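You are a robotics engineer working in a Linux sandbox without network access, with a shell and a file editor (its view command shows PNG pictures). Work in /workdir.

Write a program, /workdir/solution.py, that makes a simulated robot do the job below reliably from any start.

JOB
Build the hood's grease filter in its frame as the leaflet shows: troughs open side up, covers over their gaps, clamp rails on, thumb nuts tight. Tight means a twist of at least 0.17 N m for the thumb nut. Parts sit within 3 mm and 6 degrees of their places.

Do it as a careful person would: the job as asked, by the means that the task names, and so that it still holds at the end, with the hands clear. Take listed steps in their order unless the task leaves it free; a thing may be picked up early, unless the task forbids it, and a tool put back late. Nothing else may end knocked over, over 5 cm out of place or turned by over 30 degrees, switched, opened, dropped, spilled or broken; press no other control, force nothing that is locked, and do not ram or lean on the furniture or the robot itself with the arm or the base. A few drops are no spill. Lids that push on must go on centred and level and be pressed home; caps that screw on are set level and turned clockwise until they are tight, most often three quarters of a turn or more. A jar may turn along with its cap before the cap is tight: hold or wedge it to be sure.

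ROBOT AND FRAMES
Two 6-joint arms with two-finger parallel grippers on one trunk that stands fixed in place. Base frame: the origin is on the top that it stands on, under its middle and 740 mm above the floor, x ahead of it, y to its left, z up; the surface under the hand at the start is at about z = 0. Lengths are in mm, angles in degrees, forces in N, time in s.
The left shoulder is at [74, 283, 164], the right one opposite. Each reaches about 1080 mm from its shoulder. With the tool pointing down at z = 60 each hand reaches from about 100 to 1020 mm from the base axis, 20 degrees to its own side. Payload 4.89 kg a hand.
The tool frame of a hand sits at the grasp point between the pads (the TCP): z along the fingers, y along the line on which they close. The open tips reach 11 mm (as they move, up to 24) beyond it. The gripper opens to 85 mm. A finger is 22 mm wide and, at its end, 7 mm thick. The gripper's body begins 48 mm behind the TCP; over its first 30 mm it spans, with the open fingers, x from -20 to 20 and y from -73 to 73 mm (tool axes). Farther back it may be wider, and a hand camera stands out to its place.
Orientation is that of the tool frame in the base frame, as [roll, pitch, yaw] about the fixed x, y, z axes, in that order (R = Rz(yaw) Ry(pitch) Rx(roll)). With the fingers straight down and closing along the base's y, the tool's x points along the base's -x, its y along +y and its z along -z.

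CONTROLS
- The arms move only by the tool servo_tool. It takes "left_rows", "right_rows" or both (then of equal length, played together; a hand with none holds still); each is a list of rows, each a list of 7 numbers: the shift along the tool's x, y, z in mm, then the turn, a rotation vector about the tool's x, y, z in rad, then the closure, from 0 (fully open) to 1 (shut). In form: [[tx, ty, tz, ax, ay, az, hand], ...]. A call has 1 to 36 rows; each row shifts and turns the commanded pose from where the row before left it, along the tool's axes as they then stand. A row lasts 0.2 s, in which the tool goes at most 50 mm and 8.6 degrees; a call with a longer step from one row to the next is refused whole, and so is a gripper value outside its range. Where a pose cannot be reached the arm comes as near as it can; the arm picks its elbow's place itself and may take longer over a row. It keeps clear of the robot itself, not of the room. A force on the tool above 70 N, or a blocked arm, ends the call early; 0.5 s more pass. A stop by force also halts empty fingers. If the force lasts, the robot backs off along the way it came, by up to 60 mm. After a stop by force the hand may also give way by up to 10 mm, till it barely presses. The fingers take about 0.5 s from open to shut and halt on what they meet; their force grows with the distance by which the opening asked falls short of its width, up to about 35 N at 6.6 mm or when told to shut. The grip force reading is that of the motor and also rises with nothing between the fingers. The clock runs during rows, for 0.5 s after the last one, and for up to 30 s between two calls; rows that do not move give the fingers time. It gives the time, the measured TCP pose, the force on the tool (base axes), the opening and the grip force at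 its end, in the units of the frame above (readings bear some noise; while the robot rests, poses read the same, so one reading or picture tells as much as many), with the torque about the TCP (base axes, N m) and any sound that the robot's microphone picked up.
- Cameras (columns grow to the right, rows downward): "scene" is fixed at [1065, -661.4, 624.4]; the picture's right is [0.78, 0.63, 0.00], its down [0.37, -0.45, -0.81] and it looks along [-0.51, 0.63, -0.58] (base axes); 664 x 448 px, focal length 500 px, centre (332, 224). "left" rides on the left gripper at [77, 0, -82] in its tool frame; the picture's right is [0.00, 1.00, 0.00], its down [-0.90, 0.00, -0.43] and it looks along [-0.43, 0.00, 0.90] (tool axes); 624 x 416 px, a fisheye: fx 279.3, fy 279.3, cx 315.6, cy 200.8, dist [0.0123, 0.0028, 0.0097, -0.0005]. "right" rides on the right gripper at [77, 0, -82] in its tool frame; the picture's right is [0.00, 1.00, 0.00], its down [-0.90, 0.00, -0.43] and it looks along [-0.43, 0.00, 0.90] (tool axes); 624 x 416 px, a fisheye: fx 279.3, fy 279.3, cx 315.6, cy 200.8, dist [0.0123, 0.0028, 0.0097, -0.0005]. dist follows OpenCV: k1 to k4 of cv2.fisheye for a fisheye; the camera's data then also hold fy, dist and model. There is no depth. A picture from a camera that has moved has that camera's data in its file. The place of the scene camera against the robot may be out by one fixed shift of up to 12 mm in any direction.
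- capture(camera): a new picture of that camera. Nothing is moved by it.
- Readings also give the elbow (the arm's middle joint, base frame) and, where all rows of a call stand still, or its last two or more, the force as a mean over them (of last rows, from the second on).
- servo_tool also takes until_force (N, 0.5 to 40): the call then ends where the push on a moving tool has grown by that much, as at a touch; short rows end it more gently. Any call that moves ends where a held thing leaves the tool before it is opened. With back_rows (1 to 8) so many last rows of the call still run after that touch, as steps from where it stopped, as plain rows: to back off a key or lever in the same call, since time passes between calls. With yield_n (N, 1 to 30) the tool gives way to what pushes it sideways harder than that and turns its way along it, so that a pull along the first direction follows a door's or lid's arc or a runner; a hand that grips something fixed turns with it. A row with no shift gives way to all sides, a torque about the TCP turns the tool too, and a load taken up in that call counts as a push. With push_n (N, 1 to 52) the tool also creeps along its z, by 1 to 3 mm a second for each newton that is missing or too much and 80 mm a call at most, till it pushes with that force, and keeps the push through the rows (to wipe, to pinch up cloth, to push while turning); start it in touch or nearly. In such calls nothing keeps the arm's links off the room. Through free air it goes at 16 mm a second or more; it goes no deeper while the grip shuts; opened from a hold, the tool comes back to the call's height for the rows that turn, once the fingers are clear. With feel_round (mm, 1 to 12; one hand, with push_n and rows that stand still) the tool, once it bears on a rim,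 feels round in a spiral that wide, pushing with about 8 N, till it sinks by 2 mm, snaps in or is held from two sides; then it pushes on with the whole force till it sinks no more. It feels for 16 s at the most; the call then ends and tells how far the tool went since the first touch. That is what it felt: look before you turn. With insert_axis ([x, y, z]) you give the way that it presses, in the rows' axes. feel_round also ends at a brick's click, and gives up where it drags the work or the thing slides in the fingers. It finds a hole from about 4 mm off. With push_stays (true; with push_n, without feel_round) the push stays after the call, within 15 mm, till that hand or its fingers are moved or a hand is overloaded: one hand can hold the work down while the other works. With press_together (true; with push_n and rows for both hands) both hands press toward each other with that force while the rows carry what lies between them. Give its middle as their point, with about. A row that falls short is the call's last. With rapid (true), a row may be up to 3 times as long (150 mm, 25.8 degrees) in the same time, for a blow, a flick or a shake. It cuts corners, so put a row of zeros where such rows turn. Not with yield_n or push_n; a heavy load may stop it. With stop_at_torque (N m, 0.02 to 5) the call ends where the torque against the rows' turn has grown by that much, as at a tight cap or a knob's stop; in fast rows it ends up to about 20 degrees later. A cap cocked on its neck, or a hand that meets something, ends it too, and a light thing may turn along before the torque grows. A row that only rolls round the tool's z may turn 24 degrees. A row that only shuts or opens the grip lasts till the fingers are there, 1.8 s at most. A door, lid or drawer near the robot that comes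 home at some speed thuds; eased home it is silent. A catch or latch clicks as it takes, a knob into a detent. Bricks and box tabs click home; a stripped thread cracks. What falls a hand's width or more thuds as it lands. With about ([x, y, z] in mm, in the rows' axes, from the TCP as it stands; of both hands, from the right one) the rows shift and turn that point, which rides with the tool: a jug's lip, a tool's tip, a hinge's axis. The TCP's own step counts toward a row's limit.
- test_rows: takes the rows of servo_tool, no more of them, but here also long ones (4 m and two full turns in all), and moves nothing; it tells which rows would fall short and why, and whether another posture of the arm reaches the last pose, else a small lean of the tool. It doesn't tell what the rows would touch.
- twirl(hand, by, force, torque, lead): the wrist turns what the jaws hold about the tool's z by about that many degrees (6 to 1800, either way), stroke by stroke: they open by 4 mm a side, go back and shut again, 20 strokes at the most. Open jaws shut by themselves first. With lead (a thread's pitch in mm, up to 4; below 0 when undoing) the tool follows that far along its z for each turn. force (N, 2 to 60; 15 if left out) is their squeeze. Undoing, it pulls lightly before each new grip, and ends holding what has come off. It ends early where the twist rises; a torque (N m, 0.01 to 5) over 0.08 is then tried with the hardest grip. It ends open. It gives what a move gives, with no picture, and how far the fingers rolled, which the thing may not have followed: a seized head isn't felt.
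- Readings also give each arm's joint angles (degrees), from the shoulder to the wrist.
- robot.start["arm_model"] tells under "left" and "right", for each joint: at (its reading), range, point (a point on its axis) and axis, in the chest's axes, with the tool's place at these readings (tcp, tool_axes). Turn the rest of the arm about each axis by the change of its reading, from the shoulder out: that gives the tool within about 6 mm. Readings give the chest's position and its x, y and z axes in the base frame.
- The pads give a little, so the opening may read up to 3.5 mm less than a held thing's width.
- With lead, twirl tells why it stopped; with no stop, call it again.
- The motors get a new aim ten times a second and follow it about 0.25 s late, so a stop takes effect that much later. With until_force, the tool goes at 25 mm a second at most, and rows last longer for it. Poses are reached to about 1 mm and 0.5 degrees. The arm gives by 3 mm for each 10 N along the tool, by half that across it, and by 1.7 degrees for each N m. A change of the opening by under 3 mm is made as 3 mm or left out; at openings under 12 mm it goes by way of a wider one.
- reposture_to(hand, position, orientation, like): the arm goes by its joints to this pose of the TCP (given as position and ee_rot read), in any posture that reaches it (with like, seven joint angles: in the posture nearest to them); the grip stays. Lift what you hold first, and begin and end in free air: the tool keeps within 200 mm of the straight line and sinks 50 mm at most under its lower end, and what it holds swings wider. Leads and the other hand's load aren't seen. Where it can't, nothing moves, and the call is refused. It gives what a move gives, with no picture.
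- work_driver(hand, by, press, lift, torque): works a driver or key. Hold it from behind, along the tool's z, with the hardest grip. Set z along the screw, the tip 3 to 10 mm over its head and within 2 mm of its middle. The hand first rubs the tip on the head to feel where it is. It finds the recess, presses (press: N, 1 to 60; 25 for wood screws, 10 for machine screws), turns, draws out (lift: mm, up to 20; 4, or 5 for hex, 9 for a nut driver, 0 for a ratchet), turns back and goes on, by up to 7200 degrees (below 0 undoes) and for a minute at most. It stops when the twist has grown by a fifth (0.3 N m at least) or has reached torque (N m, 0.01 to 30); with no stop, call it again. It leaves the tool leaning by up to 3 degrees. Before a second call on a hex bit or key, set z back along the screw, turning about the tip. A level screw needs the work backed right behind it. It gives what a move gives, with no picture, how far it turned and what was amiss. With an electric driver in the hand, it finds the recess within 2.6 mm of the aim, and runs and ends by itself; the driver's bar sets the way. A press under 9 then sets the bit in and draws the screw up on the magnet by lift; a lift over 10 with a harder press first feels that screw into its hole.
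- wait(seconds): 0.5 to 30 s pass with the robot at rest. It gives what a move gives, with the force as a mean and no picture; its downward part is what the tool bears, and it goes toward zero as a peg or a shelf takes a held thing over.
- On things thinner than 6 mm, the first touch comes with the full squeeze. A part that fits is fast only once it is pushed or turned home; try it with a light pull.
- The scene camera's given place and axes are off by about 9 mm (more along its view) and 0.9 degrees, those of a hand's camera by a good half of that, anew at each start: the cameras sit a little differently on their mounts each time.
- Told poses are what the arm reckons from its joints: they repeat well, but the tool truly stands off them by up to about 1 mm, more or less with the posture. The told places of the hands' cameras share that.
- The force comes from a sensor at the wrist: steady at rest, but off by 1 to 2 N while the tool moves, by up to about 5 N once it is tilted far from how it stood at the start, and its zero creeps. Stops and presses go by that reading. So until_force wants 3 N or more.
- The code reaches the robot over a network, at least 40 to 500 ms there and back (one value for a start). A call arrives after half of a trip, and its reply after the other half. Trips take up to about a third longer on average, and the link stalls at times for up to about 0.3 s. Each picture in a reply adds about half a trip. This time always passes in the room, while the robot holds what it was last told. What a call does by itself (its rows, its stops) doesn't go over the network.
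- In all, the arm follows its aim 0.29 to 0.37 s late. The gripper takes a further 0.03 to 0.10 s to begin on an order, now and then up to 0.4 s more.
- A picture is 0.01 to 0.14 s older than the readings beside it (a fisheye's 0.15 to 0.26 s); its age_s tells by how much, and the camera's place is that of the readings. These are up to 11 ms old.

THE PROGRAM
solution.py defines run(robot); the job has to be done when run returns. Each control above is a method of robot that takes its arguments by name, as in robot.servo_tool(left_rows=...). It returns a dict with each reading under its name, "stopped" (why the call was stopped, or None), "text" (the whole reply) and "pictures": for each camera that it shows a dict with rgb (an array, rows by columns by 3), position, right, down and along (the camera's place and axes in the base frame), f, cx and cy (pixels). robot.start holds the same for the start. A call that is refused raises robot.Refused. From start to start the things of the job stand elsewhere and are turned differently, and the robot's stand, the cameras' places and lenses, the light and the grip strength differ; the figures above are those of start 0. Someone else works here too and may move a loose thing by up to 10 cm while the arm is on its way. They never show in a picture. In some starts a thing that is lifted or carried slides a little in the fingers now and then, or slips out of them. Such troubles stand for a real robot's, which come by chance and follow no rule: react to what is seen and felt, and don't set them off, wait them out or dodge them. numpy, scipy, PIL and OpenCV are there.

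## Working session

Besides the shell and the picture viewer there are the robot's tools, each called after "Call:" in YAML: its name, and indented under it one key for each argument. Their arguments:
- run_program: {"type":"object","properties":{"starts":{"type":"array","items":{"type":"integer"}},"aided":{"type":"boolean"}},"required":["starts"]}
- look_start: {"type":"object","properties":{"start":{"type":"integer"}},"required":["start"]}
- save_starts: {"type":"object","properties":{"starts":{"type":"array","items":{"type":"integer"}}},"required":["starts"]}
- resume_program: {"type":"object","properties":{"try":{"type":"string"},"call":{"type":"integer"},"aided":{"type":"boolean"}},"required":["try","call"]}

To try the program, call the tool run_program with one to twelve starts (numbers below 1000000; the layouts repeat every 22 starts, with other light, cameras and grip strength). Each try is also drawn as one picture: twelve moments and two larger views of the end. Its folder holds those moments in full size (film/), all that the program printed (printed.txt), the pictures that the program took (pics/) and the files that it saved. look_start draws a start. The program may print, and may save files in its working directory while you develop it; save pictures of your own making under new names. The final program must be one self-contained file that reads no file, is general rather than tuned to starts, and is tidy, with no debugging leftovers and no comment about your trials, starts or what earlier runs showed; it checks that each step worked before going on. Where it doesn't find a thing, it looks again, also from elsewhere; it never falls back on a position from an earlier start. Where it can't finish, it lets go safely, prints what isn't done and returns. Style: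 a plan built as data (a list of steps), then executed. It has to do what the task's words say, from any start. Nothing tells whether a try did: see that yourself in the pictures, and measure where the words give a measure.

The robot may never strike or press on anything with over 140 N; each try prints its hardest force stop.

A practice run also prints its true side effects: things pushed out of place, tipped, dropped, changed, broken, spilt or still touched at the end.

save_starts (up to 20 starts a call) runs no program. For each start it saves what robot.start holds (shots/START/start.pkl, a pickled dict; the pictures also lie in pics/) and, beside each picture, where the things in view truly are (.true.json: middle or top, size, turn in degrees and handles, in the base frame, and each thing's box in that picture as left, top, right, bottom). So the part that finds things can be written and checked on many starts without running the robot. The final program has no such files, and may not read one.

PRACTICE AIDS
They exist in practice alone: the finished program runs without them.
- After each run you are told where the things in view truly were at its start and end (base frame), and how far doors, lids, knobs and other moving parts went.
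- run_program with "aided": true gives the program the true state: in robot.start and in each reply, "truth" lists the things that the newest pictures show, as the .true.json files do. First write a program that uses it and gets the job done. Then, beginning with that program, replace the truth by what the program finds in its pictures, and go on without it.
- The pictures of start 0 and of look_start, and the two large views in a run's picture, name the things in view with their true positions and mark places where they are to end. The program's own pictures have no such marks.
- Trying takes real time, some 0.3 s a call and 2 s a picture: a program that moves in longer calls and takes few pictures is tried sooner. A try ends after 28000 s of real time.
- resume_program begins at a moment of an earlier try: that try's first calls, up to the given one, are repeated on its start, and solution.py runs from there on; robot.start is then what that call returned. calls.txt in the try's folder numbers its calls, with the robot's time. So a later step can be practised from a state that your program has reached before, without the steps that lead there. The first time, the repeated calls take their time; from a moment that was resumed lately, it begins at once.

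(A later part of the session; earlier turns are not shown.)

View /workdir/view/a.png

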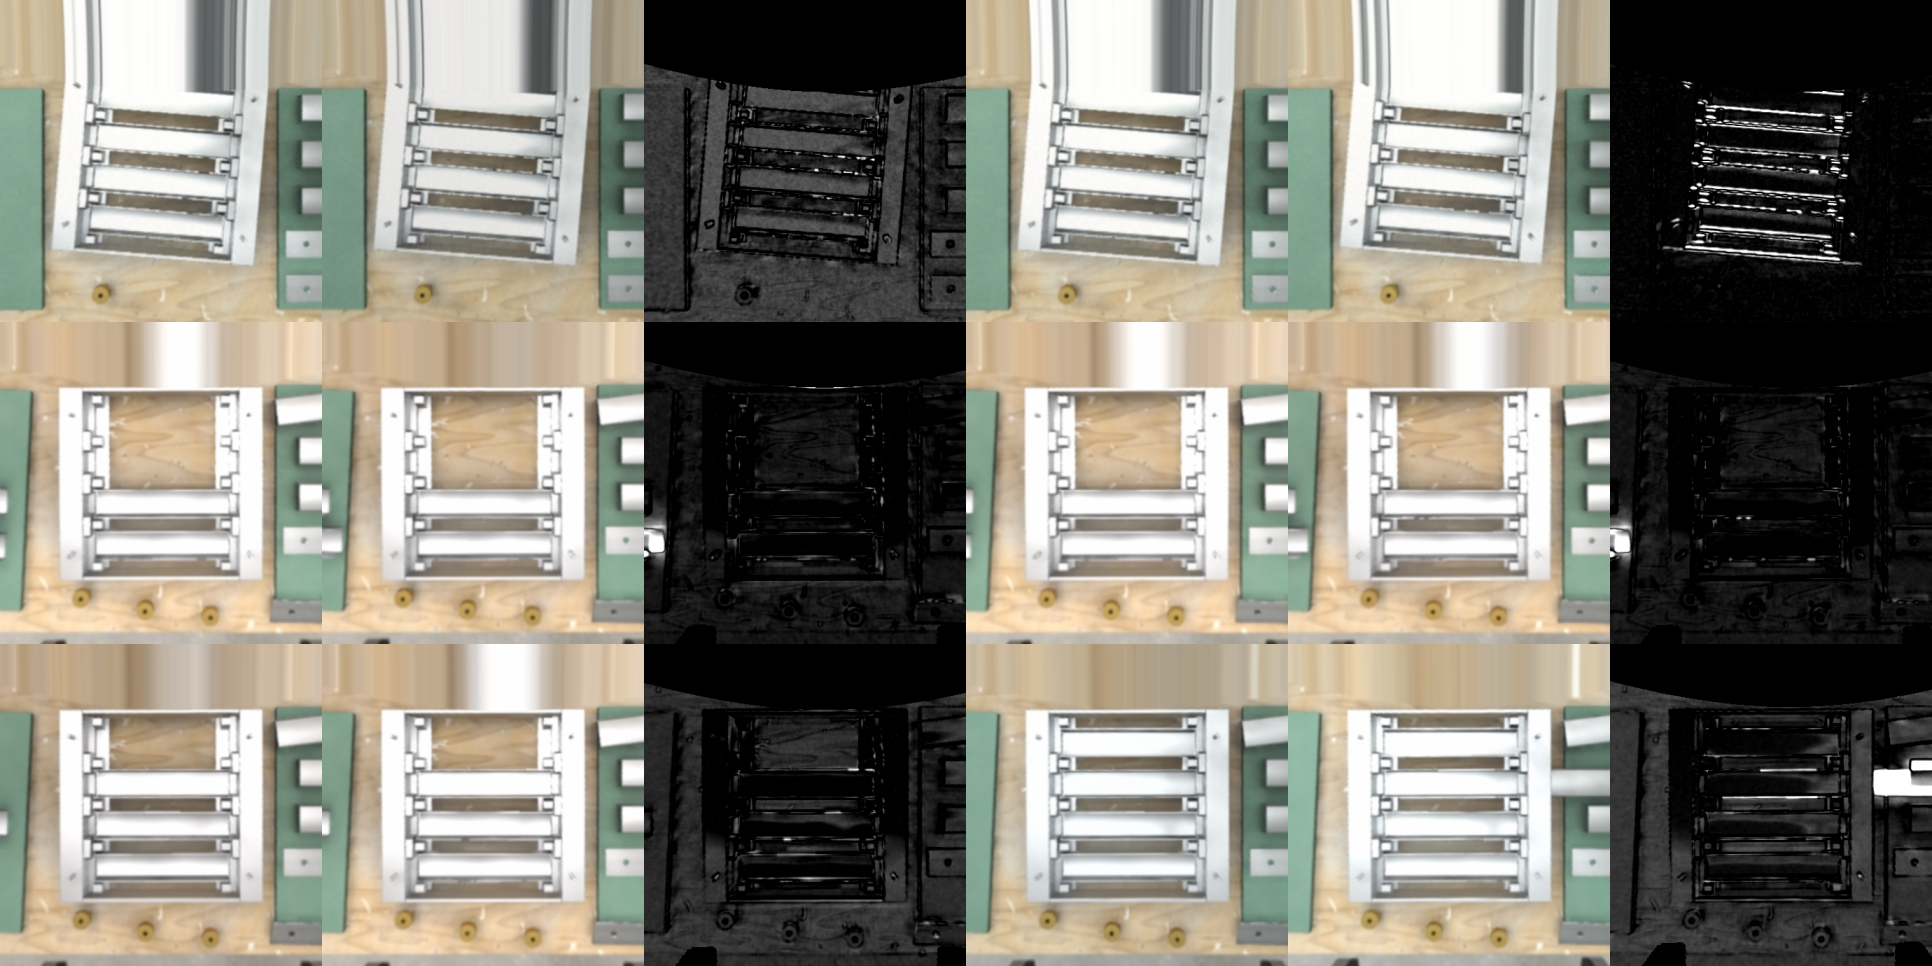

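```bash
cd /workdir && ls && wc -l src/* && cat src/a_geometry.py
```

```text
Dframe.pkl
M.pkl
__pycache__
ba.py
ba2.py
base.py
cam.py
chk.py
dev.py
dump.py
ex1.py
ex2.py
ex3.py
ex4.py
ex5.py
ex6.py
exA.py
fit0.py
fitframe.py
fitparts.py
geo.py
kin.py
lay.py
lg.sh
mk.sh
mont.py
mounts.pkl
pics
poses.pkl
runs
shots
solution.py
src
src_v1
src_v2
start0
t.py
t1.py
t10.py
t11.py
t12.py
t13.py
t14.py
t15.py
t16.py
t17.py
t18.py
t19.py
t2.py
t20.py
t21.py
t22.py
t23.py
t24.py
t25.py
t26.py
t27.py
t28.py
t29.py
t3.py
t30.py
t31.py
t32.py
t33.py
t34.py
t35.py
t4.py
t5.py
t6.py
t7.py
t8.py
t9.py
view
x_catch.py
x_curve.py
x_map.py
  261 src/a_geometry.py
  397 src/b_vision.py
  232 src/c_arm.py
  661 src/d_job.py
   84 src/dev_tail.txt
 1635 total
"""Builds the hood's grease filter: four troughs, three covers, two clamp rails, four thumb nuts.

Things are found by fitting edge models to the hand cameras' pictures.
Poses are 4 x 4 matrices in the base frame; lengths are in mm and angles in degrees.
"""
import copy
from dataclasses import dataclass
from functools import cached_property

import cv2
import numpy as np
from numpy.linalg import inv, norm
from scipy.optimize import least_squares
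from scipy.spatial import ConvexHull
from scipy.spatial.transform import Rotation


# ---------------------------------------------------------------- poses

def shift(x=0.0, y=0.0, z=0.0):
    pose = np.eye(4)
    pose[:3, 3] = x, y, z
    return pose


def turn(x=0.0, y=0.0, z=0.0):
    """The rotation with this rotation vector."""
    pose = np.eye(4)
    pose[:3, :3] = cv2.Rodrigues(np.radians([x, y, z], dtype=float))[0]
    return pose


def nudge(six):
    return shift(*six[:3]) @ turn(*six[3:6])


def apply(pose, points):
    return np.asarray(points, float) @ pose[:3, :3].T + pose[:3, 3]


def rotation_vector(pose):
    return Rotation.from_matrix(pose[:3, :3]).as_rotvec(degrees=True)


def heading(vector):
    return np.degrees(np.arctan2(vector[1], vector[0]))


def tilt(pose):
    return np.degrees(np.arccos(np.clip(pose[2, 2], -1, 1)))


def levelled(pose):
    return shift(*pose[:3, 3]) @ turn(z=heading(pose[:3, 0]))


def gap(a, b):
    return norm(a[:3, 3] - b[:3, 3])


def wrapped(angle):
    return (angle + 180) % 360 - 180


DOWN = turn(y=180)


def tool_at(position, yaw=0.0, swing=(0.0, 0.0, 0.0)):
    """A tool pose that points down but for its swing; at yaw 0 the camera is on the robot's side."""
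    return shift(*position) @ turn(*swing) @ turn(z=yaw) @ DOWN


def yaw_and_swing(tool):
    axis = np.cross([0, 0, -1], tool[:3, 2])
    swing = axis * (180 - tilt(tool)) / (norm(axis) + 1e-9)
    return heading((turn(*-swing) @ tool @ DOWN)[:3, 0]), swing


# ---------------------------------------------------------------- models of the things

def prism(profile, x0, x1):
    return np.array([[x, y, z] for x in (x0, x1) for y, z in profile], float)


def box(x0, x1, y0, y1, z0, z1):
    return prism([(y0, z0), (y1, z0), (y1, z1), (y0, z1)], x0, x1)


def ring(x, y, radius, z, count):
    """Points on a level circle, and its tangents there."""
    angle = np.arange(count) * 2 * np.pi / count
    out = np.c_[np.cos(angle), np.sin(angle), np.zeros(count)]
    return out * radius + [x, y, z], np.cross([0, 0, 1], out)


def halfway(corners):
    """The corners of a solid and the points halfway between any two of them."""
    return (corners[:, None] + corners[None]).reshape(-1, 3) / 2


def line(a, b, spacing):
    """Points along a straight edge, and its tangents there."""
    a, b = np.asarray(a, float), np.asarray(b, float)
    count = max(1, round(norm(b - a) / spacing))
    return a + np.outer((np.arange(count) + 0.5) / count, b - a), np.tile((b - a) / norm(b - a), (count, 1))


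def rectangle(half_x, half_y, z, end_z=None):
    end_z = z if end_z is None else end_z
    return ([((-half_x, s * half_y), (half_x, s * half_y), z) for s in (1, -1)]
            + [((s * half_x, -half_y), (s * half_x, half_y), end_z) for s in (1, -1)])


class Shape:
    """A union of prisms and upright rods (x, y, radius, bottom, top), with holes (x, y, radius, height).

    outline holds the sides by which it is searched from above, and steel some points of bare steel;
    faint picks the edges that hardly show, and blur is the doubt in per cent about how wide it looks.
    """

    def __init__(self, name, prisms=(), rods=(), holes=(), outline=(), steel=(), faint=None, blur=0.01, spacing=4.0):
        self.name, self.rods, self.outline = name, rods, outline
        self.steel, self.blur = steel, blur
        solids = list(prisms) + [np.vstack([ring(x, y, r, z, 12)[0] for z in ends]) for x, y, r, *ends in rods]
        self.corners = np.vstack(solids)
        self.middle = (self.corners.min(0) + self.corners.max(0)) / 2
        self.solids = [np.unique(ConvexHull(solid).equations.round(5), axis=0) for solid in solids]
        edges = []
        for corners in prisms:
            n = len(corners) // 2
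            for i in range(n):
                j = (i + 1) % n
                edges += [line(corners[i], corners[j], spacing / 2), line(corners[n + i], corners[n + j], spacing / 2),
                          line(corners[i], corners[n + i], spacing)]
        edges = [self._creases(*edge) for edge in edges]
        edges += [ring(x, y, r, z, max(12, round(3 * r))) for x, y, r, *ends in rods for z in ends]
        edges += [ring(x, y, r, z, 16) for x, y, r, z in holes]
        self.points, self.tangents = (np.vstack(part) for part in zip(*edges))
        if faint:
            keep = ~faint(*self.points.T, self.tangents[:, 0] != 0)
            self.points, self.tangents = self.points[keep], self.tangents[keep]

    def _creases(self, points, tangents):
        """Drops the points of an edge that lie inside the union or on one of its flat faces."""
        a = np.cross(tangents[0], [0, 0, 1] if abs(tangents[0, 2]) < 0.9 else [1, 0, 0])
        a /= norm(a)
        b = np.cross(tangents[0], a)
        inside = sum(self.distance(points + 0.4 * (a * np.cos(t) + b * np.sin(t))) < 0
                     for t in np.radians(np.arange(22.5, 360, 45)))
        keep = (inside != 4) & (inside != 8)
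        return points[keep], tangents[keep]

    def holding(self, shape, pose):
        """This shape with another lying in it, which hides some of its edges; a rail shows its own instead."""
        loaded = copy.copy(self)
        loaded.solids = self.solids + [faces @ inv(pose) for faces in shape.solids]
        if shape is RAIL:
            loaded.points = np.vstack([self.points, apply(pose, shape.points)])
            loaded.tangents = np.vstack([self.tangents, shape.tangents @ pose[:3, :3].T])
        return loaded

    def distance(self, points):
        """About how far the points are outside (below 0: inside)."""
        return np.min([(points @ faces[:, :3].T + faces[:, 3]).max(1) for faces in self.solids], axis=0)

    def hides(self, points, eye):
        hidden = np.zeros(len(points), bool)
        for faces in self.solids:
            start = points @ faces[:, :3].T + faces[:, 3] + 0.15
            rate = (faces[:, :3] @ eye + faces[:, 3] + 0.15) - start
            with np.errstate(divide="ignore", invalid="ignore"):
                cross = -start / rate
            hidden |= np.where(rate < 0, cross, 0).max(1).clip(0) < np.where(rate >= 0, cross, 1).min(1).clip(None, 1)
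        return hidden

    def edges(self, eye):
        """Points and tangents of the edges, with the flanks of the rods as the eye sees them."""
        edges = [(self.points, self.tangents)]
        for x, y, radius, bottom, top in self.rods:
            away = np.hypot(eye[0] - x, eye[1] - y)
            if away > 2 * radius:
                for side in (1, -1):
                    angle = np.arctan2(eye[1] - y, eye[0] - x) + side * np.arccos(radius / away)
                    at = x + radius * np.cos(angle), y + radius * np.sin(angle)
                    edges.append(line((*at, bottom), (*at, top), 2.0))
        return (np.vstack(part) for part in zip(*edges))


def frame_prisms():
    def wedge(y, half, top_half, bottom, knee, top):
        return [(y - half, bottom), (y + half, bottom), (y + half, knee),
                (y + top_half, top), (y - top_half, top), (y - half, knee)]

    half = [box(109.3, 140.7, -133.6, 133.6, 0, 32), box(-109.3, 109.3, 129.4, 133.6, 0, 32),
            box(80.4, 99.5, -129.4, 129.4, 0, 3), box(99.5, 109.3, -129.4, 129.4, 0, 10)]
    half += [prism(wedge(y, 9, 5, 3, 12, 19.7), 86.2, 99.5) for y in (-120, -60, 0, 60, 120)]
    half += [prism(wedge(y, 16, 12.7, 10, 25, 29), 99.5, 109.3) for y in (-60, 0, 60)]
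    return half + [corners * [-1, -1, 1] for corners in half]


def patch(half_x, ys, z):
    return np.array([[x, y, z] for x in np.linspace(-half_x, half_x, 15) for y in ys])


BOARD = 8.0  # the height of the boards that the parts lie on
STUDS = [(x, y) for x in (121, -121) for y in (95, -95)]
FRAME = Shape("frame", frame_prisms(), rods=[(x, y, 3, 32, 48) for x, y in STUDS], spacing=6.0,
              outline=rectangle(140.7, 133, 32) + rectangle(109.3, 133, 32)[2:])
TROUGH = Shape("trough", [prism([(20.3 * s, 0), (20.3 * s, 18), (18.9 * s, 18), (17 * s, 0.8), (17 * s, 0)], -98.3, 98.3)
                          for s in (1, -1)] + [box(-98.3, 98.3, -17, 17, 0, 0.8)],
               outline=rectangle(98, 19.5, 18, 0.8), steel=patch(88, (-6, 0, 6), 0.8), blur=1.0,
               faint=lambda x, y, z, lengthwise: (z < 0.4) | (~lengthwise & (z > 1)))
COVER = Shape("cover", [prism([(-20, 0), (20, 0), (17.8, 18), (-17.8, 18)], -108.3, 108.3)],
              outline=rectangle(108, 18.5, 18), steel=patch(100, (-12, 0, 12), 18), blur=3.0,
              faint=lambda x, y, z, lengthwise: z < 17.9)
RAIL = Shape("clamp rail", [box(-125, 125, -20, 20, 0, 2.5), box(-40, 40, -5.2, 5.2, 24.5, 34.5)],
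             rods=[(x, 0, 3.5, 2.5, 24.5) for x in (33, -33)], holes=[(x, 0, 4.5, 2.5) for x in (95, -95)],
             outline=rectangle(125, 20, 2.5) + rectangle(40, 5.5, 32)[:2],
             steel=patch(118, (-12, 12), 2.5)[np.r_[:8, -8:0]], faint=lambda x, y, z, lengthwise: z < 1)
HANDLE = patch(32, (0,), 32)  # points on the black handle of a rail
NUT = Shape("thumb nut", rods=[(0, 0, 7, 0, 6), (0, 0, 12.5, 6, 15)], holes=[(0, 0, 3.8, 0), (0, 0, 3.1, 15)])
WHEEL = 10.5  # the middle of a nut's wheel above the end of its boss
STUD = Shape("stud", rods=[(0, 0, 3, 39, 47)], holes=[(0, 0, 2.1, 48)], faint=lambda x, y, z, lengthwise: z < 47.5)
LEAFLET = Shape("leaflet", [prism([(0, 0), (153, 265), (154, 264.5), (1, -0.5)], -210, 210)], spacing=12.0)


@dataclass(eq=False)
class Thing:
    shape: Shape
    pose: np.ndarray
    sure: float = 1.0

    @property
    def middle(self):
        return apply(self.pose, self.shape.middle)

    @property
    def corners(self):
        return apply(self.pose, self.shape.corners)

    def distance(self, points):
        return self.shape.distance(apply(inv(self.pose), points))


def overlap(a, b):
    """Whether the middle of either thing lies over the other, seen from above."""
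    return any((abs(apply(inv(levelled(one.pose)), other.middle))[:2] < one.shape.corners.max(0)[:2] - 2).all()
               for one, other in ((a, b), (b, a)))


def fingertip(width):
    """How far the fingers reach beyond the TCP at this opening."""
    return np.interp(width, [13, 26, 43, 60, 85], [24, 23.7, 22, 18.9, 10.9])


def hand_boxes(width):
    """Boxes round the fingers and the gripper's body, in the tool frame."""
    tip, inner = fingertip(width), width / 2
    finger = [box(-11, 11, inner, inner + 7.5, tip - 42, tip), box(-8, 8, inner + 1, inner + 14, tip - 45, tip - 18),
              box(-14, 14, inner + 2, inner + 24, -70, tip - 44), box(-14, 14, inner + 10, 73, -70, tip - 62)]
    return finger + [corners * [1, -1, 1] for corners in finger] + [box(-20, 20, -73, 73, -80, -62)]
```

```bash
cd /workdir && cat src/b_vision.py
```

```text
# ---------------------------------------------------------------- vision

def edge_directions(image, clear):
    """The edges of an image: the direction of each as a doubled angle from the columns, with a length up to 1."""
    dx, dy = (cv2.Sobel(image, -1, *order, scale=1 / 8) for order in ((0, 1), (1, 0)))
    xx, yy, xy = (cv2.blur(np.einsum("ijk,ijk->ij", a, b), (3, 3)) for a, b in ((dx, dx), (dy, dy), (dx, dy)))
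    weight = clear / (xx + yy + 40)
    return ((yy - xx) * weight).astype(np.float32), (-2 * xy * weight).astype(np.float32)


class View:
    """A picture of a hand's fisheye camera. mount corrects the camera's told place."""

    def __init__(self, picture, mount, tool, width):
        self.image = cv2.GaussianBlur(np.asarray(picture["rgb"], np.float32), (0, 0), 0.6)
        self.focal = np.array([picture["f"], picture.get("fy", picture["f"])])
        self.centre = np.array([picture["cx"], picture["cy"]])
        self.lens = np.r_[np.asarray(picture["dist"])[::-1], 1.0]
        axes = np.array([picture["right"], picture["down"], picture["along"]], float).T
        self.told = shift(*picture["position"])
        self.told[:3, :3] = Rotation.from_matrix(axes).as_matrix()
        self.pose = self.told @ mount
        self.clear = np.zeros(self.image.shape[:2], np.uint8)
        cv2.circle(self.clear, self.centre.astype(int).tolist(), 305, 1, -1)
        for corners in hand_boxes(width):
            self.blank(apply(tool, corners))

    @cached_property
    def directions(self):
        return edge_directions(self.image, self.clear)

    def blank(self, corners):
        """Leaves out the pixels that a convex solid covers."""
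        hull = cv2.convexHull(self.project(halfway(corners)).clip(-2000, 2000).astype(np.int32))
        cv2.fillConvexPoly(self.clear, hull, 0)
        cv2.polylines(self.clear, [hull], True, 0, 5)
        vars(self).pop("directions", None)

    def pixels(self, local):
        """Where points given in the camera's own frame show."""
        off = np.hypot(local[..., 0], local[..., 1]) + 1e-9
        angle = np.arctan2(off, local[..., 2])
        return local[..., :2] * (angle * np.polyval(self.lens, angle ** 2) / off)[..., None] * self.focal + self.centre

    def project(self, points):
        return self.pixels(apply(inv(self.pose), points))

    def sample(self, pixels):
        """The colours at these pixels, and whether each is in plain view."""
        grid = pixels.astype(np.float32).reshape(len(pixels), -1, 2)
        colours = cv2.remap(self.image, grid, None, cv2.INTER_LINEAR, borderMode=cv2.BORDER_REPLICATE)
        clear = cv2.remap(self.clear, grid, None, cv2.INTER_NEAREST)
        return colours.reshape(*pixels.shape[:-1], 3), clear.reshape(pixels.shape[:-1]) > 0

    def from_above(self, centre, z, half, scale):
        """The level square round centre at height z as a map: rows along x, columns along y."""
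        steps = np.arange(-half, half, scale, dtype=np.float32)
        x, y = np.meshgrid(steps + centre[0], steps + centre[1], indexing="ij")
        return self.sample(self.project(np.dstack([x, y, np.full_like(x, z)])))

    def visible(self, shape, local, others):
        """The edge points and tangents in view of a shape at the pose local in the camera's frame."""
        eye = inv(local)[:3, 3]
        points, tangents = shape.edges(eye)
        keep = self.sample(self.pixels(apply(local, points)))[1]
        points, tangents = points[keep], tangents[keep]
        keep = ~shape.hides(points, eye)
        for other in others:
            inside = inv(other.pose) @ self.pose
            keep &= ~other.shape.hides(apply(inside @ local, points), inside[:3, 3])
        return points[keep], tangents[keep]

    def match(self, points, tangents, local, reach):
        """Looks across each edge point for a change of colour: its pixel, the normal, the offset, if found."""
        pixels = self.pixels(apply(local, points))
        along = self.pixels(apply(local, points + 0.5 * tangents)) - pixels
        along /= norm(along, axis=1, keepdims=True) + 1e-9
        normal = along[:, ::-1] * [-1, 1]
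        steps = np.arange(-reach - 1, reach + 1.01, 0.5)
        grid = (pixels[:, None, None] + normal[:, None, None] * steps[:, None, None]
                + along[:, None, None] * np.array([-1.2, 0, 1.2])[:, None])
        colours, clear = self.sample(grid)
        profile = colours.mean(2)
        slope = norm(profile[:, 2:] - profile[:, :-2], axis=2) * clear[:, 1:-1, 1]
        before, here, after = slope[:, :-2], slope[:, 1:-1], slope[:, 2:]
        steps = steps[2:-2]
        peaks = np.where((here >= before) & (here >= after) & (here > 7), np.sqrt(here), 0)
        rows, best = np.arange(len(points)), (peaks * np.exp(-(steps / reach) ** 2)).argmax(1)
        before, here, after = before[rows, best], here[rows, best], after[rows, best]
        offset = steps[best] + (0.25 * (before - after) / (before - 2 * here + after - 1e-6)).clip(-0.3, 0.3)
        return pixels + normal * offset[:, None], normal, offset, peaks[rows, best] > 0


@dataclass
class Fit:
    """How well a model agrees with the pictures: the share of its lengthwise and its other edges that show."""
    change: np.ndarray
    lengthwise: float = 0.0
    crosswise: float = 0.0
    share: float = 0.0
    pose: np.ndarray = None

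    def holds(self, least=0.45):
        return self.share > least and min(self.lengthwise, self.crosswise) > 0.6 * least


def register(shape, views, locals_of, spread, reaches, others=()):
    """Finds the parameters for which the shape's edges fall on those in the views.

    locals_of gives the shape's pose in each camera's frame for some parameters; spread is how far
    each parameter is expected to be from zero, and reaches how far to look in each round, in pixels.
    """
    spread = np.asarray(spread, float)
    change = np.zeros(len(spread))
    for index, reach in enumerate(reaches):
        if index in (0, 2):
            edges = [view.visible(shape, local, others) for view, local in zip(views, locals_of(change))]
        used = [i for i, (points, _) in enumerate(edges) if len(points) > 8]
        if not used:
            return Fit(change)
        now = locals_of(change)
        matches = {i: views[i].match(*edges[i], now[i], reach) for i in used}
        found = np.concatenate([matches[i][3] for i in used])

        def misses(parameters):
            then = locals_of(parameters)
            return np.concatenate([((views[i].pixels(apply(then[i], edges[i][0])) - matches[i][0]) * matches[i][1]).sum(1)
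                                   for i in used])

        miss = misses(change)
        slopes = np.array([misses(change + step) - miss for step in np.eye(len(change)) * 0.01]).T / 0.01
        # The points of one edge err together, so each view counts as only so many measurements.
        weight = found * min(1.0, 80 * len(used) / len(found))
        step = np.zeros(len(change))
        for scale in (reach, reach / 2, reach / 3, reach / 4):
            weighted = slopes.T * weight / (1 + ((miss + slopes @ step) / scale) ** 2)
            step = np.linalg.solve(weighted @ slopes + np.diag(spread ** -2), -weighted @ miss - change / spread ** 2)
        change = change + step
    hit = found & (abs(miss + slopes @ step) < 0.8)
    lengthwise = abs(np.concatenate([edges[i][1][:, 0] for i in used])) > 0.9
    return Fit(change, hit[lengthwise].sum() / max(lengthwise.sum(), 4),
               hit[~lengthwise].sum() / max((~lengthwise).sum(), 8), hit.mean())


def refine(shape, pose, views, spread, reaches=(6, 4, 3, 2, 1.5), others=()):
    """Fits a shape near a pose; spread is given along and about the shape's own axes."""
    pivot = shift(*shape.middle)
    before = [inv(view.pose) @ pose @ pivot for view in views]

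    def locals_of(change):
        moved = nudge(change) @ np.diag([1, 1 + change[6] / 100, 1, 1]) @ shift(*-shape.middle)
        return [local @ moved for local in before]

    fit = register(shape, views, locals_of, [*spread, shape.blur], reaches, others)
    fit.pose = pose @ pivot @ nudge(fit.change) @ inv(pivot)
    return fit


def likeliest(shape, poses, views, count=1, others=()):
    """Those of some similar poses at which most of the shape's edges show."""
    poses, score = np.array(poses), 0.0
    for view in views:
        local = inv(view.pose) @ poses
        points, tangents = view.visible(shape, local[len(poses) // 2], others)
        every = max(1, len(points) // 150)
        points, tangents = points[::every], tangents[::every]
        if len(points):
            pixels, ahead = (view.pixels(p @ local[:, :3, :3].transpose(0, 2, 1) + local[:, None, :3, 3])
                             for p in (points, points + tangents))
            doubled = 2 * np.arctan2(ahead[..., 0] - pixels[..., 0], ahead[..., 1] - pixels[..., 1])
            cos, sin = (cv2.remap(part, pixels.astype(np.float32), None, cv2.INTER_LINEAR) for part in view.directions)
            score = score + (cos * np.cos(doubled) + sin * np.sin(doubled)).sum(1)
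    return poses[np.argsort(-score + np.zeros(len(poses)))[:count]]


def around(pose, xs=(0,), ys=(0,), zs=(0,), yaws=(0,)):
    """The pose shifted and turned along and about its own axes."""
    return [pose @ shift(x, y, z) @ turned for turned in (turn(z=yaw) for yaw in yaws) for z in zs for x in xs for y in ys]


def span(half, step):
    return np.arange(-half, half + step / 2, step)


def sweep(view, shape, centre, half, z, count, scale=2.0):
    """The level poses within half of centre at which the shape's outline best fits the view."""
    margin = int(max(np.hypot(*end) for *ends, _ in shape.outline for end in ends) / scale) + 2
    size = int(2 * half / scale)
    maps = {level: edge_directions(*view.from_above(centre, z + level, (size / 2 + margin) * scale, scale))
            for level in {side[2] for side in shape.outline}}
    sides = [(line((*a, 0), (*b, 0), np.clip(np.hypot(*np.subtract(b, a)) / 12, 8, None)), level)
             for a, b, level in shape.outline]
    best, best_yaw = np.zeros((size, size), np.float32), np.zeros((size, size), np.float32)
    for yaw in np.arange(0, 180, 2.0):
        turned, scores = turn(z=yaw), []
        for (points, tangents), level in sides:
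            doubled = np.radians(2 * (yaw + heading(tangents[0])))
            response = cv2.addWeighted(maps[level][0], np.cos(doubled), maps[level][1], np.sin(doubled), 0)
            cells = (apply(turned, points)[:, :2] / scale).round().astype(int) + margin
            scores.append(sum(response[i:i + size, j:j + size] for i, j in cells) / len(cells))
        score = (sum(scores) / len(scores) + np.minimum.reduce(scores)) / 2
        best_yaw[score > best] = yaw
        np.maximum(best, score, out=best)
    poses = []
    for _ in range(count):
        i, j = np.unravel_index(best.argmax(), best.shape)
        if best[i, j] < 0.25:
            break
        poses.append(shift(centre[0] + (i - size / 2) * scale, centre[1] + (j - size / 2) * scale, z)
                     @ turn(z=best_yaw[i, j]))
        cv2.circle(best, (int(j), int(i)), round(12 / scale), 0, -1)
    return poses


def best_fit(fits):
    return max(fits, key=lambda fit: fit.lengthwise + fit.crosswise, default=Fit(np.zeros(0)))


def fullest(fits):
    return max(fits, key=lambda fit: fit.share)


def on_bench(pose):
    return shift(z=-pose[2, 3]) @ levelled(pose)


def find_frame(shape, view, centre, half, others=()):
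    def fit(poses):
        return best_fit(refine(shape, pose, [view], [10, 10, 8, 1, 1, 3], others=others) for pose in poses)

    best = fit(sweep(view, shape, centre, half, 0, 5))
    if best.pose is None:
        return None
    # The seats repeat every 60 mm, so a fit may be one seat off.
    best = fit(around(best.pose, ys=(-60, 0, 60)))
    return on_bench(best.pose) if best.holds(0.5) else None


def calibrate(views, shape, frame):
    """Fits the camera's mount and the frame's place on the table to views from several sides."""
    def poses(change):
        return nudge(change[:6]), frame @ shift(*change[6:8]) @ turn(z=change[8])

    def locals_of(change):
        mount, pose = poses(change)
        return [inv(view.told @ mount) @ pose for view in views]

    corners, seen = shape.corners[:32], []
    for view in views:
        near = likeliest(shape, around(frame, span(30, 3), span(30, 3), span(18, 6)), [view], 4)
        best = best_fit(refine(shape, pose, [view], [8, 8, 8, 1, 1, 1.5]) for pose in near)
        if not best.holds(0.5):
            return None
        seen.append(apply(inv(view.pose) @ best.pose, corners))
    spread = np.array([7, 7, 9, 0.7, 0.7, 0.7, 20, 20, 3])
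    start = least_squares(lambda change: np.r_[np.ravel([apply(local, corners) for local in locals_of(change)])
                                               - np.ravel(seen), change / spread], np.zeros(9)).x
    fit = register(shape, views, lambda change: locals_of(start + change), spread / 2, (3, 2, 1.5, 1.5))
    return poses(start + fit.change) if fit.holds(0.55) else None


def find_leaflet(view):
    """The leaflet leans back behind the frame, with its face away from the robot."""
    poses = around(shift(280, 20) @ turn(z=90), span(170, 6), span(50, 5), yaws=span(12, 2))
    best = fullest(refine(LEAFLET, pose, [view], [5, 5, 0.5, 0.5, 0.5, 2], (6, 4, 3, 2))
                   for pose in likeliest(LEAFLET, poses, [view], 6))
    return on_bench(best.pose) if best.holds(0.6) else None


def colours_agree(shape, pose, view):
    """Whether a bar at this pose would be steel and black where the picture is."""
    colours, clear = view.sample(view.project(apply(pose, shape.steel)))
    red, green, blue = np.log(colours[clear] + 8).T
    steel = (red - green > -0.13) & (red - blue < 0.27)
    if not clear.any() or steel.mean() < 0.8:
        return False
    handle, plate = np.median(view.sample(view.project(apply(pose, HANDLE)))[0].max(1)), np.median(colours.max(1))
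    return handle < 0.7 * plate if shape is RAIL else handle > min(95, 0.6 * plate)


def tipped(shape, pose, rolls=(-11, 11), pitches=(0,)):
    return [pose @ shift(*shape.middle) @ turn(roll, pitch) @ shift(*-shape.middle) for roll in rolls for pitch in pitches]


def find_bars(shape, view, centre, half, z):
    """The troughs, covers or rails that may lie at about the height z."""
    things = []
    for pose in sweep(view, shape, centre, half, z, 16):
        if colours_agree(shape, pose, view):
            fit = refine(shape, pose, [view], [10, 5, 3, 1, 1, 3])
            if not fit.holds(0.65):
                fit = best_fit([fit] + [refine(shape, start, [view], [10, 5, 6, 3, 4, 3])
                                        for start in tipped(shape, pose) + tipped(shape, pose, (0,), (-14, 14))])
            if fit.holds(0.4):
                things.append(Thing(shape, fit.pose, (fit.lengthwise + fit.crosswise) / 2))
    return things


def fit_bar(shape, pose, views, others=()):
    """Fits a trough, cover or rail from close by; it is taken as level unless a tilt fits clearly better.

    With more than one view it is also sought higher, lower and resting on something with one end.
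    """
    def fit(starts, spread):
        def best(poses):
            return best_fit(refine(shape, near, views, spread, others=others) for near in poses)

        first = best(near for start in starts for near in [start, *likeliest(
            shape, around(start, span(12, 3), span(6, 1.5), span(4, 4), span(3, 1.5)), views, 2, others)])
        # The long edges do not tell where it lies along itself.
        return best_fit([first, best(around(first.pose, (-12, -6, 6, 12)))])

    flats, slants = [levelled(pose)], [pose] + tipped(shape, levelled(pose))
    if len(views) > 1:
        flats = around(flats[0], zs=span(12, 12))
        slants += [start for flat in flats for start in tipped(shape, flat, span(16, 16), span(18, 9))]
    level, tilted = fit(flats, [5, 5, 4, 0.02, 0.02, 3]), fit(slants, [6, 5, 6, 4, 4, 3])
    return tilted if tilt(tilted.pose) > 2.5 and tilted.share > level.share + 0.08 else level


def fit_seated_bar(shape, seat, views, others=()):
    return fullest(refine(shape, pose, views, [1, 1, 1.5, 0.5, 0.3, 0.5], (3, 2, 1.5), others)
                   for pose in around(seat, ys=span(1, 1), zs=(0, 2)))


def green(colours):
    return colours[..., 1] > 1.12 * colours[..., 0] + 4


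def free_board(view, centre, half=260, scale=4.0):
    """The middle of the widest bare stretch of green board, if there is room to turn a nut over."""
    image, clear = view.from_above(centre, BOARD, half, scale)
    room = cv2.distanceTransform(np.pad(green(image) & clear, 1).astype(np.uint8), cv2.DIST_L2, 5)[1:-1, 1:-1] * scale
    spot = np.array(np.unravel_index(room.argmax(), room.shape)) * scale - half + centre[:2]
    return np.r_[spot, BOARD] if room.max() > 50 else None


def find_nuts(view, centre, half, z=12.0, scale=1.5):
    """What may be nuts at about the height z: spots of their size that are yellower than their surroundings."""
    image, clear = view.from_above(centre, z, half, scale)
    red, green, blue = np.log(image + 12).transpose(2, 0, 1)
    yellow = (green - blue + 0.5 * np.clip(green - 5.3, 0, None)) * (red - green < 0.5) * clear
    inner = cv2.GaussianBlur(yellow, (0, 0), 4 / scale)
    plain = cv2.morphologyEx(inner, cv2.MORPH_OPEN, cv2.getStructuringElement(cv2.MORPH_ELLIPSE, (27, 27)))
    score = cv2.GaussianBlur(inner - np.maximum(plain, np.percentile(inner[clear], 60) if clear.any() else 0),
                             (0, 0), 4 / scale)
    peaks = np.argwhere((score == cv2.dilate(score, np.ones((15, 15)))) & (score > 0.16))
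    return [Thing(NUT, shift(*np.asarray(centre[:2]) + peak * scale - half, z - NUT.middle[2]),
                  min(1.0, 3 * score[tuple(peak)])) for peak in peaks]


def meeting(views, points):
    """Where the sight lines from the views through the points come closest, and how far off they stay."""
    eyes = [view.pose[:3, 3] for view in views]
    across = [np.eye(3) - np.outer(point - eye, point - eye) / norm(point - eye) ** 2 for point, eye in zip(points, eyes)]
    place = np.linalg.solve(sum(across), sum(a @ eye for a, eye in zip(across, eyes)))
    return place, max(norm(a @ (place - eye)) for a, eye in zip(across, eyes))


def nut_at(wheel, lean=0.0, towards=0.0):
    """The pose of a nut from the middle of its wheel and the way its axis leans."""
    return shift(*wheel) @ turn(z=towards) @ turn(y=lean) @ shift(z=-WHEEL)


def hole_shows(pose, view):
    """How much darker than the face round it the nut's hole is, on the face turned to the camera."""
    eye = apply(inv(pose), view.pose[:3, 3])
    z, radius = (15, 8) if eye[2] > WHEEL else (0, 5.5)
    if abs(eye[2] - z) < 0.3 * norm(eye):
        return 0.3
    hole, face = (np.median(view.sample(view.project(apply(pose, ring(0, 0, r, z, 8)[0])))[0].sum(1)) for r in (1.2, radius))
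    return min(0.5, 1 - hole / face)


def fit_nut(views, wheel, others=()):
    """The pose of a nut that lies any way up near the given place."""
    def merit(fit):
        sunk = max(0, -apply(fit.pose, NUT.corners)[:, 2].min() - 1.5)
        return fit.share + 0.6 * np.mean([hole_shows(fit.pose, view) for view in views]) - 0.08 * sunk

    ways = [(0, 0), (180, 0)] + [(lean, towards) for lean, step in ((20, 90), (52, 30), (90, 20), (125, 60))
                                 for towards in range(0, 360, step)]
    offsets = np.array(around(np.eye(4), span(3, 1.5), span(3, 1.5), span(6, 2)))
    fits = [refine(NUT, likeliest(NUT, offsets @ nut_at(wheel, *way), views, 1, others)[0], views,
                   [2, 2, 2, 8, 8, 0.01], (3, 2), others) for way in ways]
    best = max((refine(NUT, fit.pose, views, [2, 2, 2, 8, 8, 0.01], (3, 2, 1.5), others)
                for fit in sorted(fits, key=merit)[-6:]), key=merit)
    return best if best.share > 0.4 and merit(best) > 0.6 else None


def fit_screwed_nut(views, seat):
    """The pose of a nut that stands on the stud of this seat, at any height on its thread."""
    near = likeliest(NUT, around(seat, span(2, 1), span(2, 1), np.arange(0, 10)), views, 3)
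    best = fullest(refine(NUT, pose, views, [1, 1, 3, 0.02, 0.02, 0.01], (3, 2, 1.5)) for pose in near)
    return best if best.share > 0.35 else None
```

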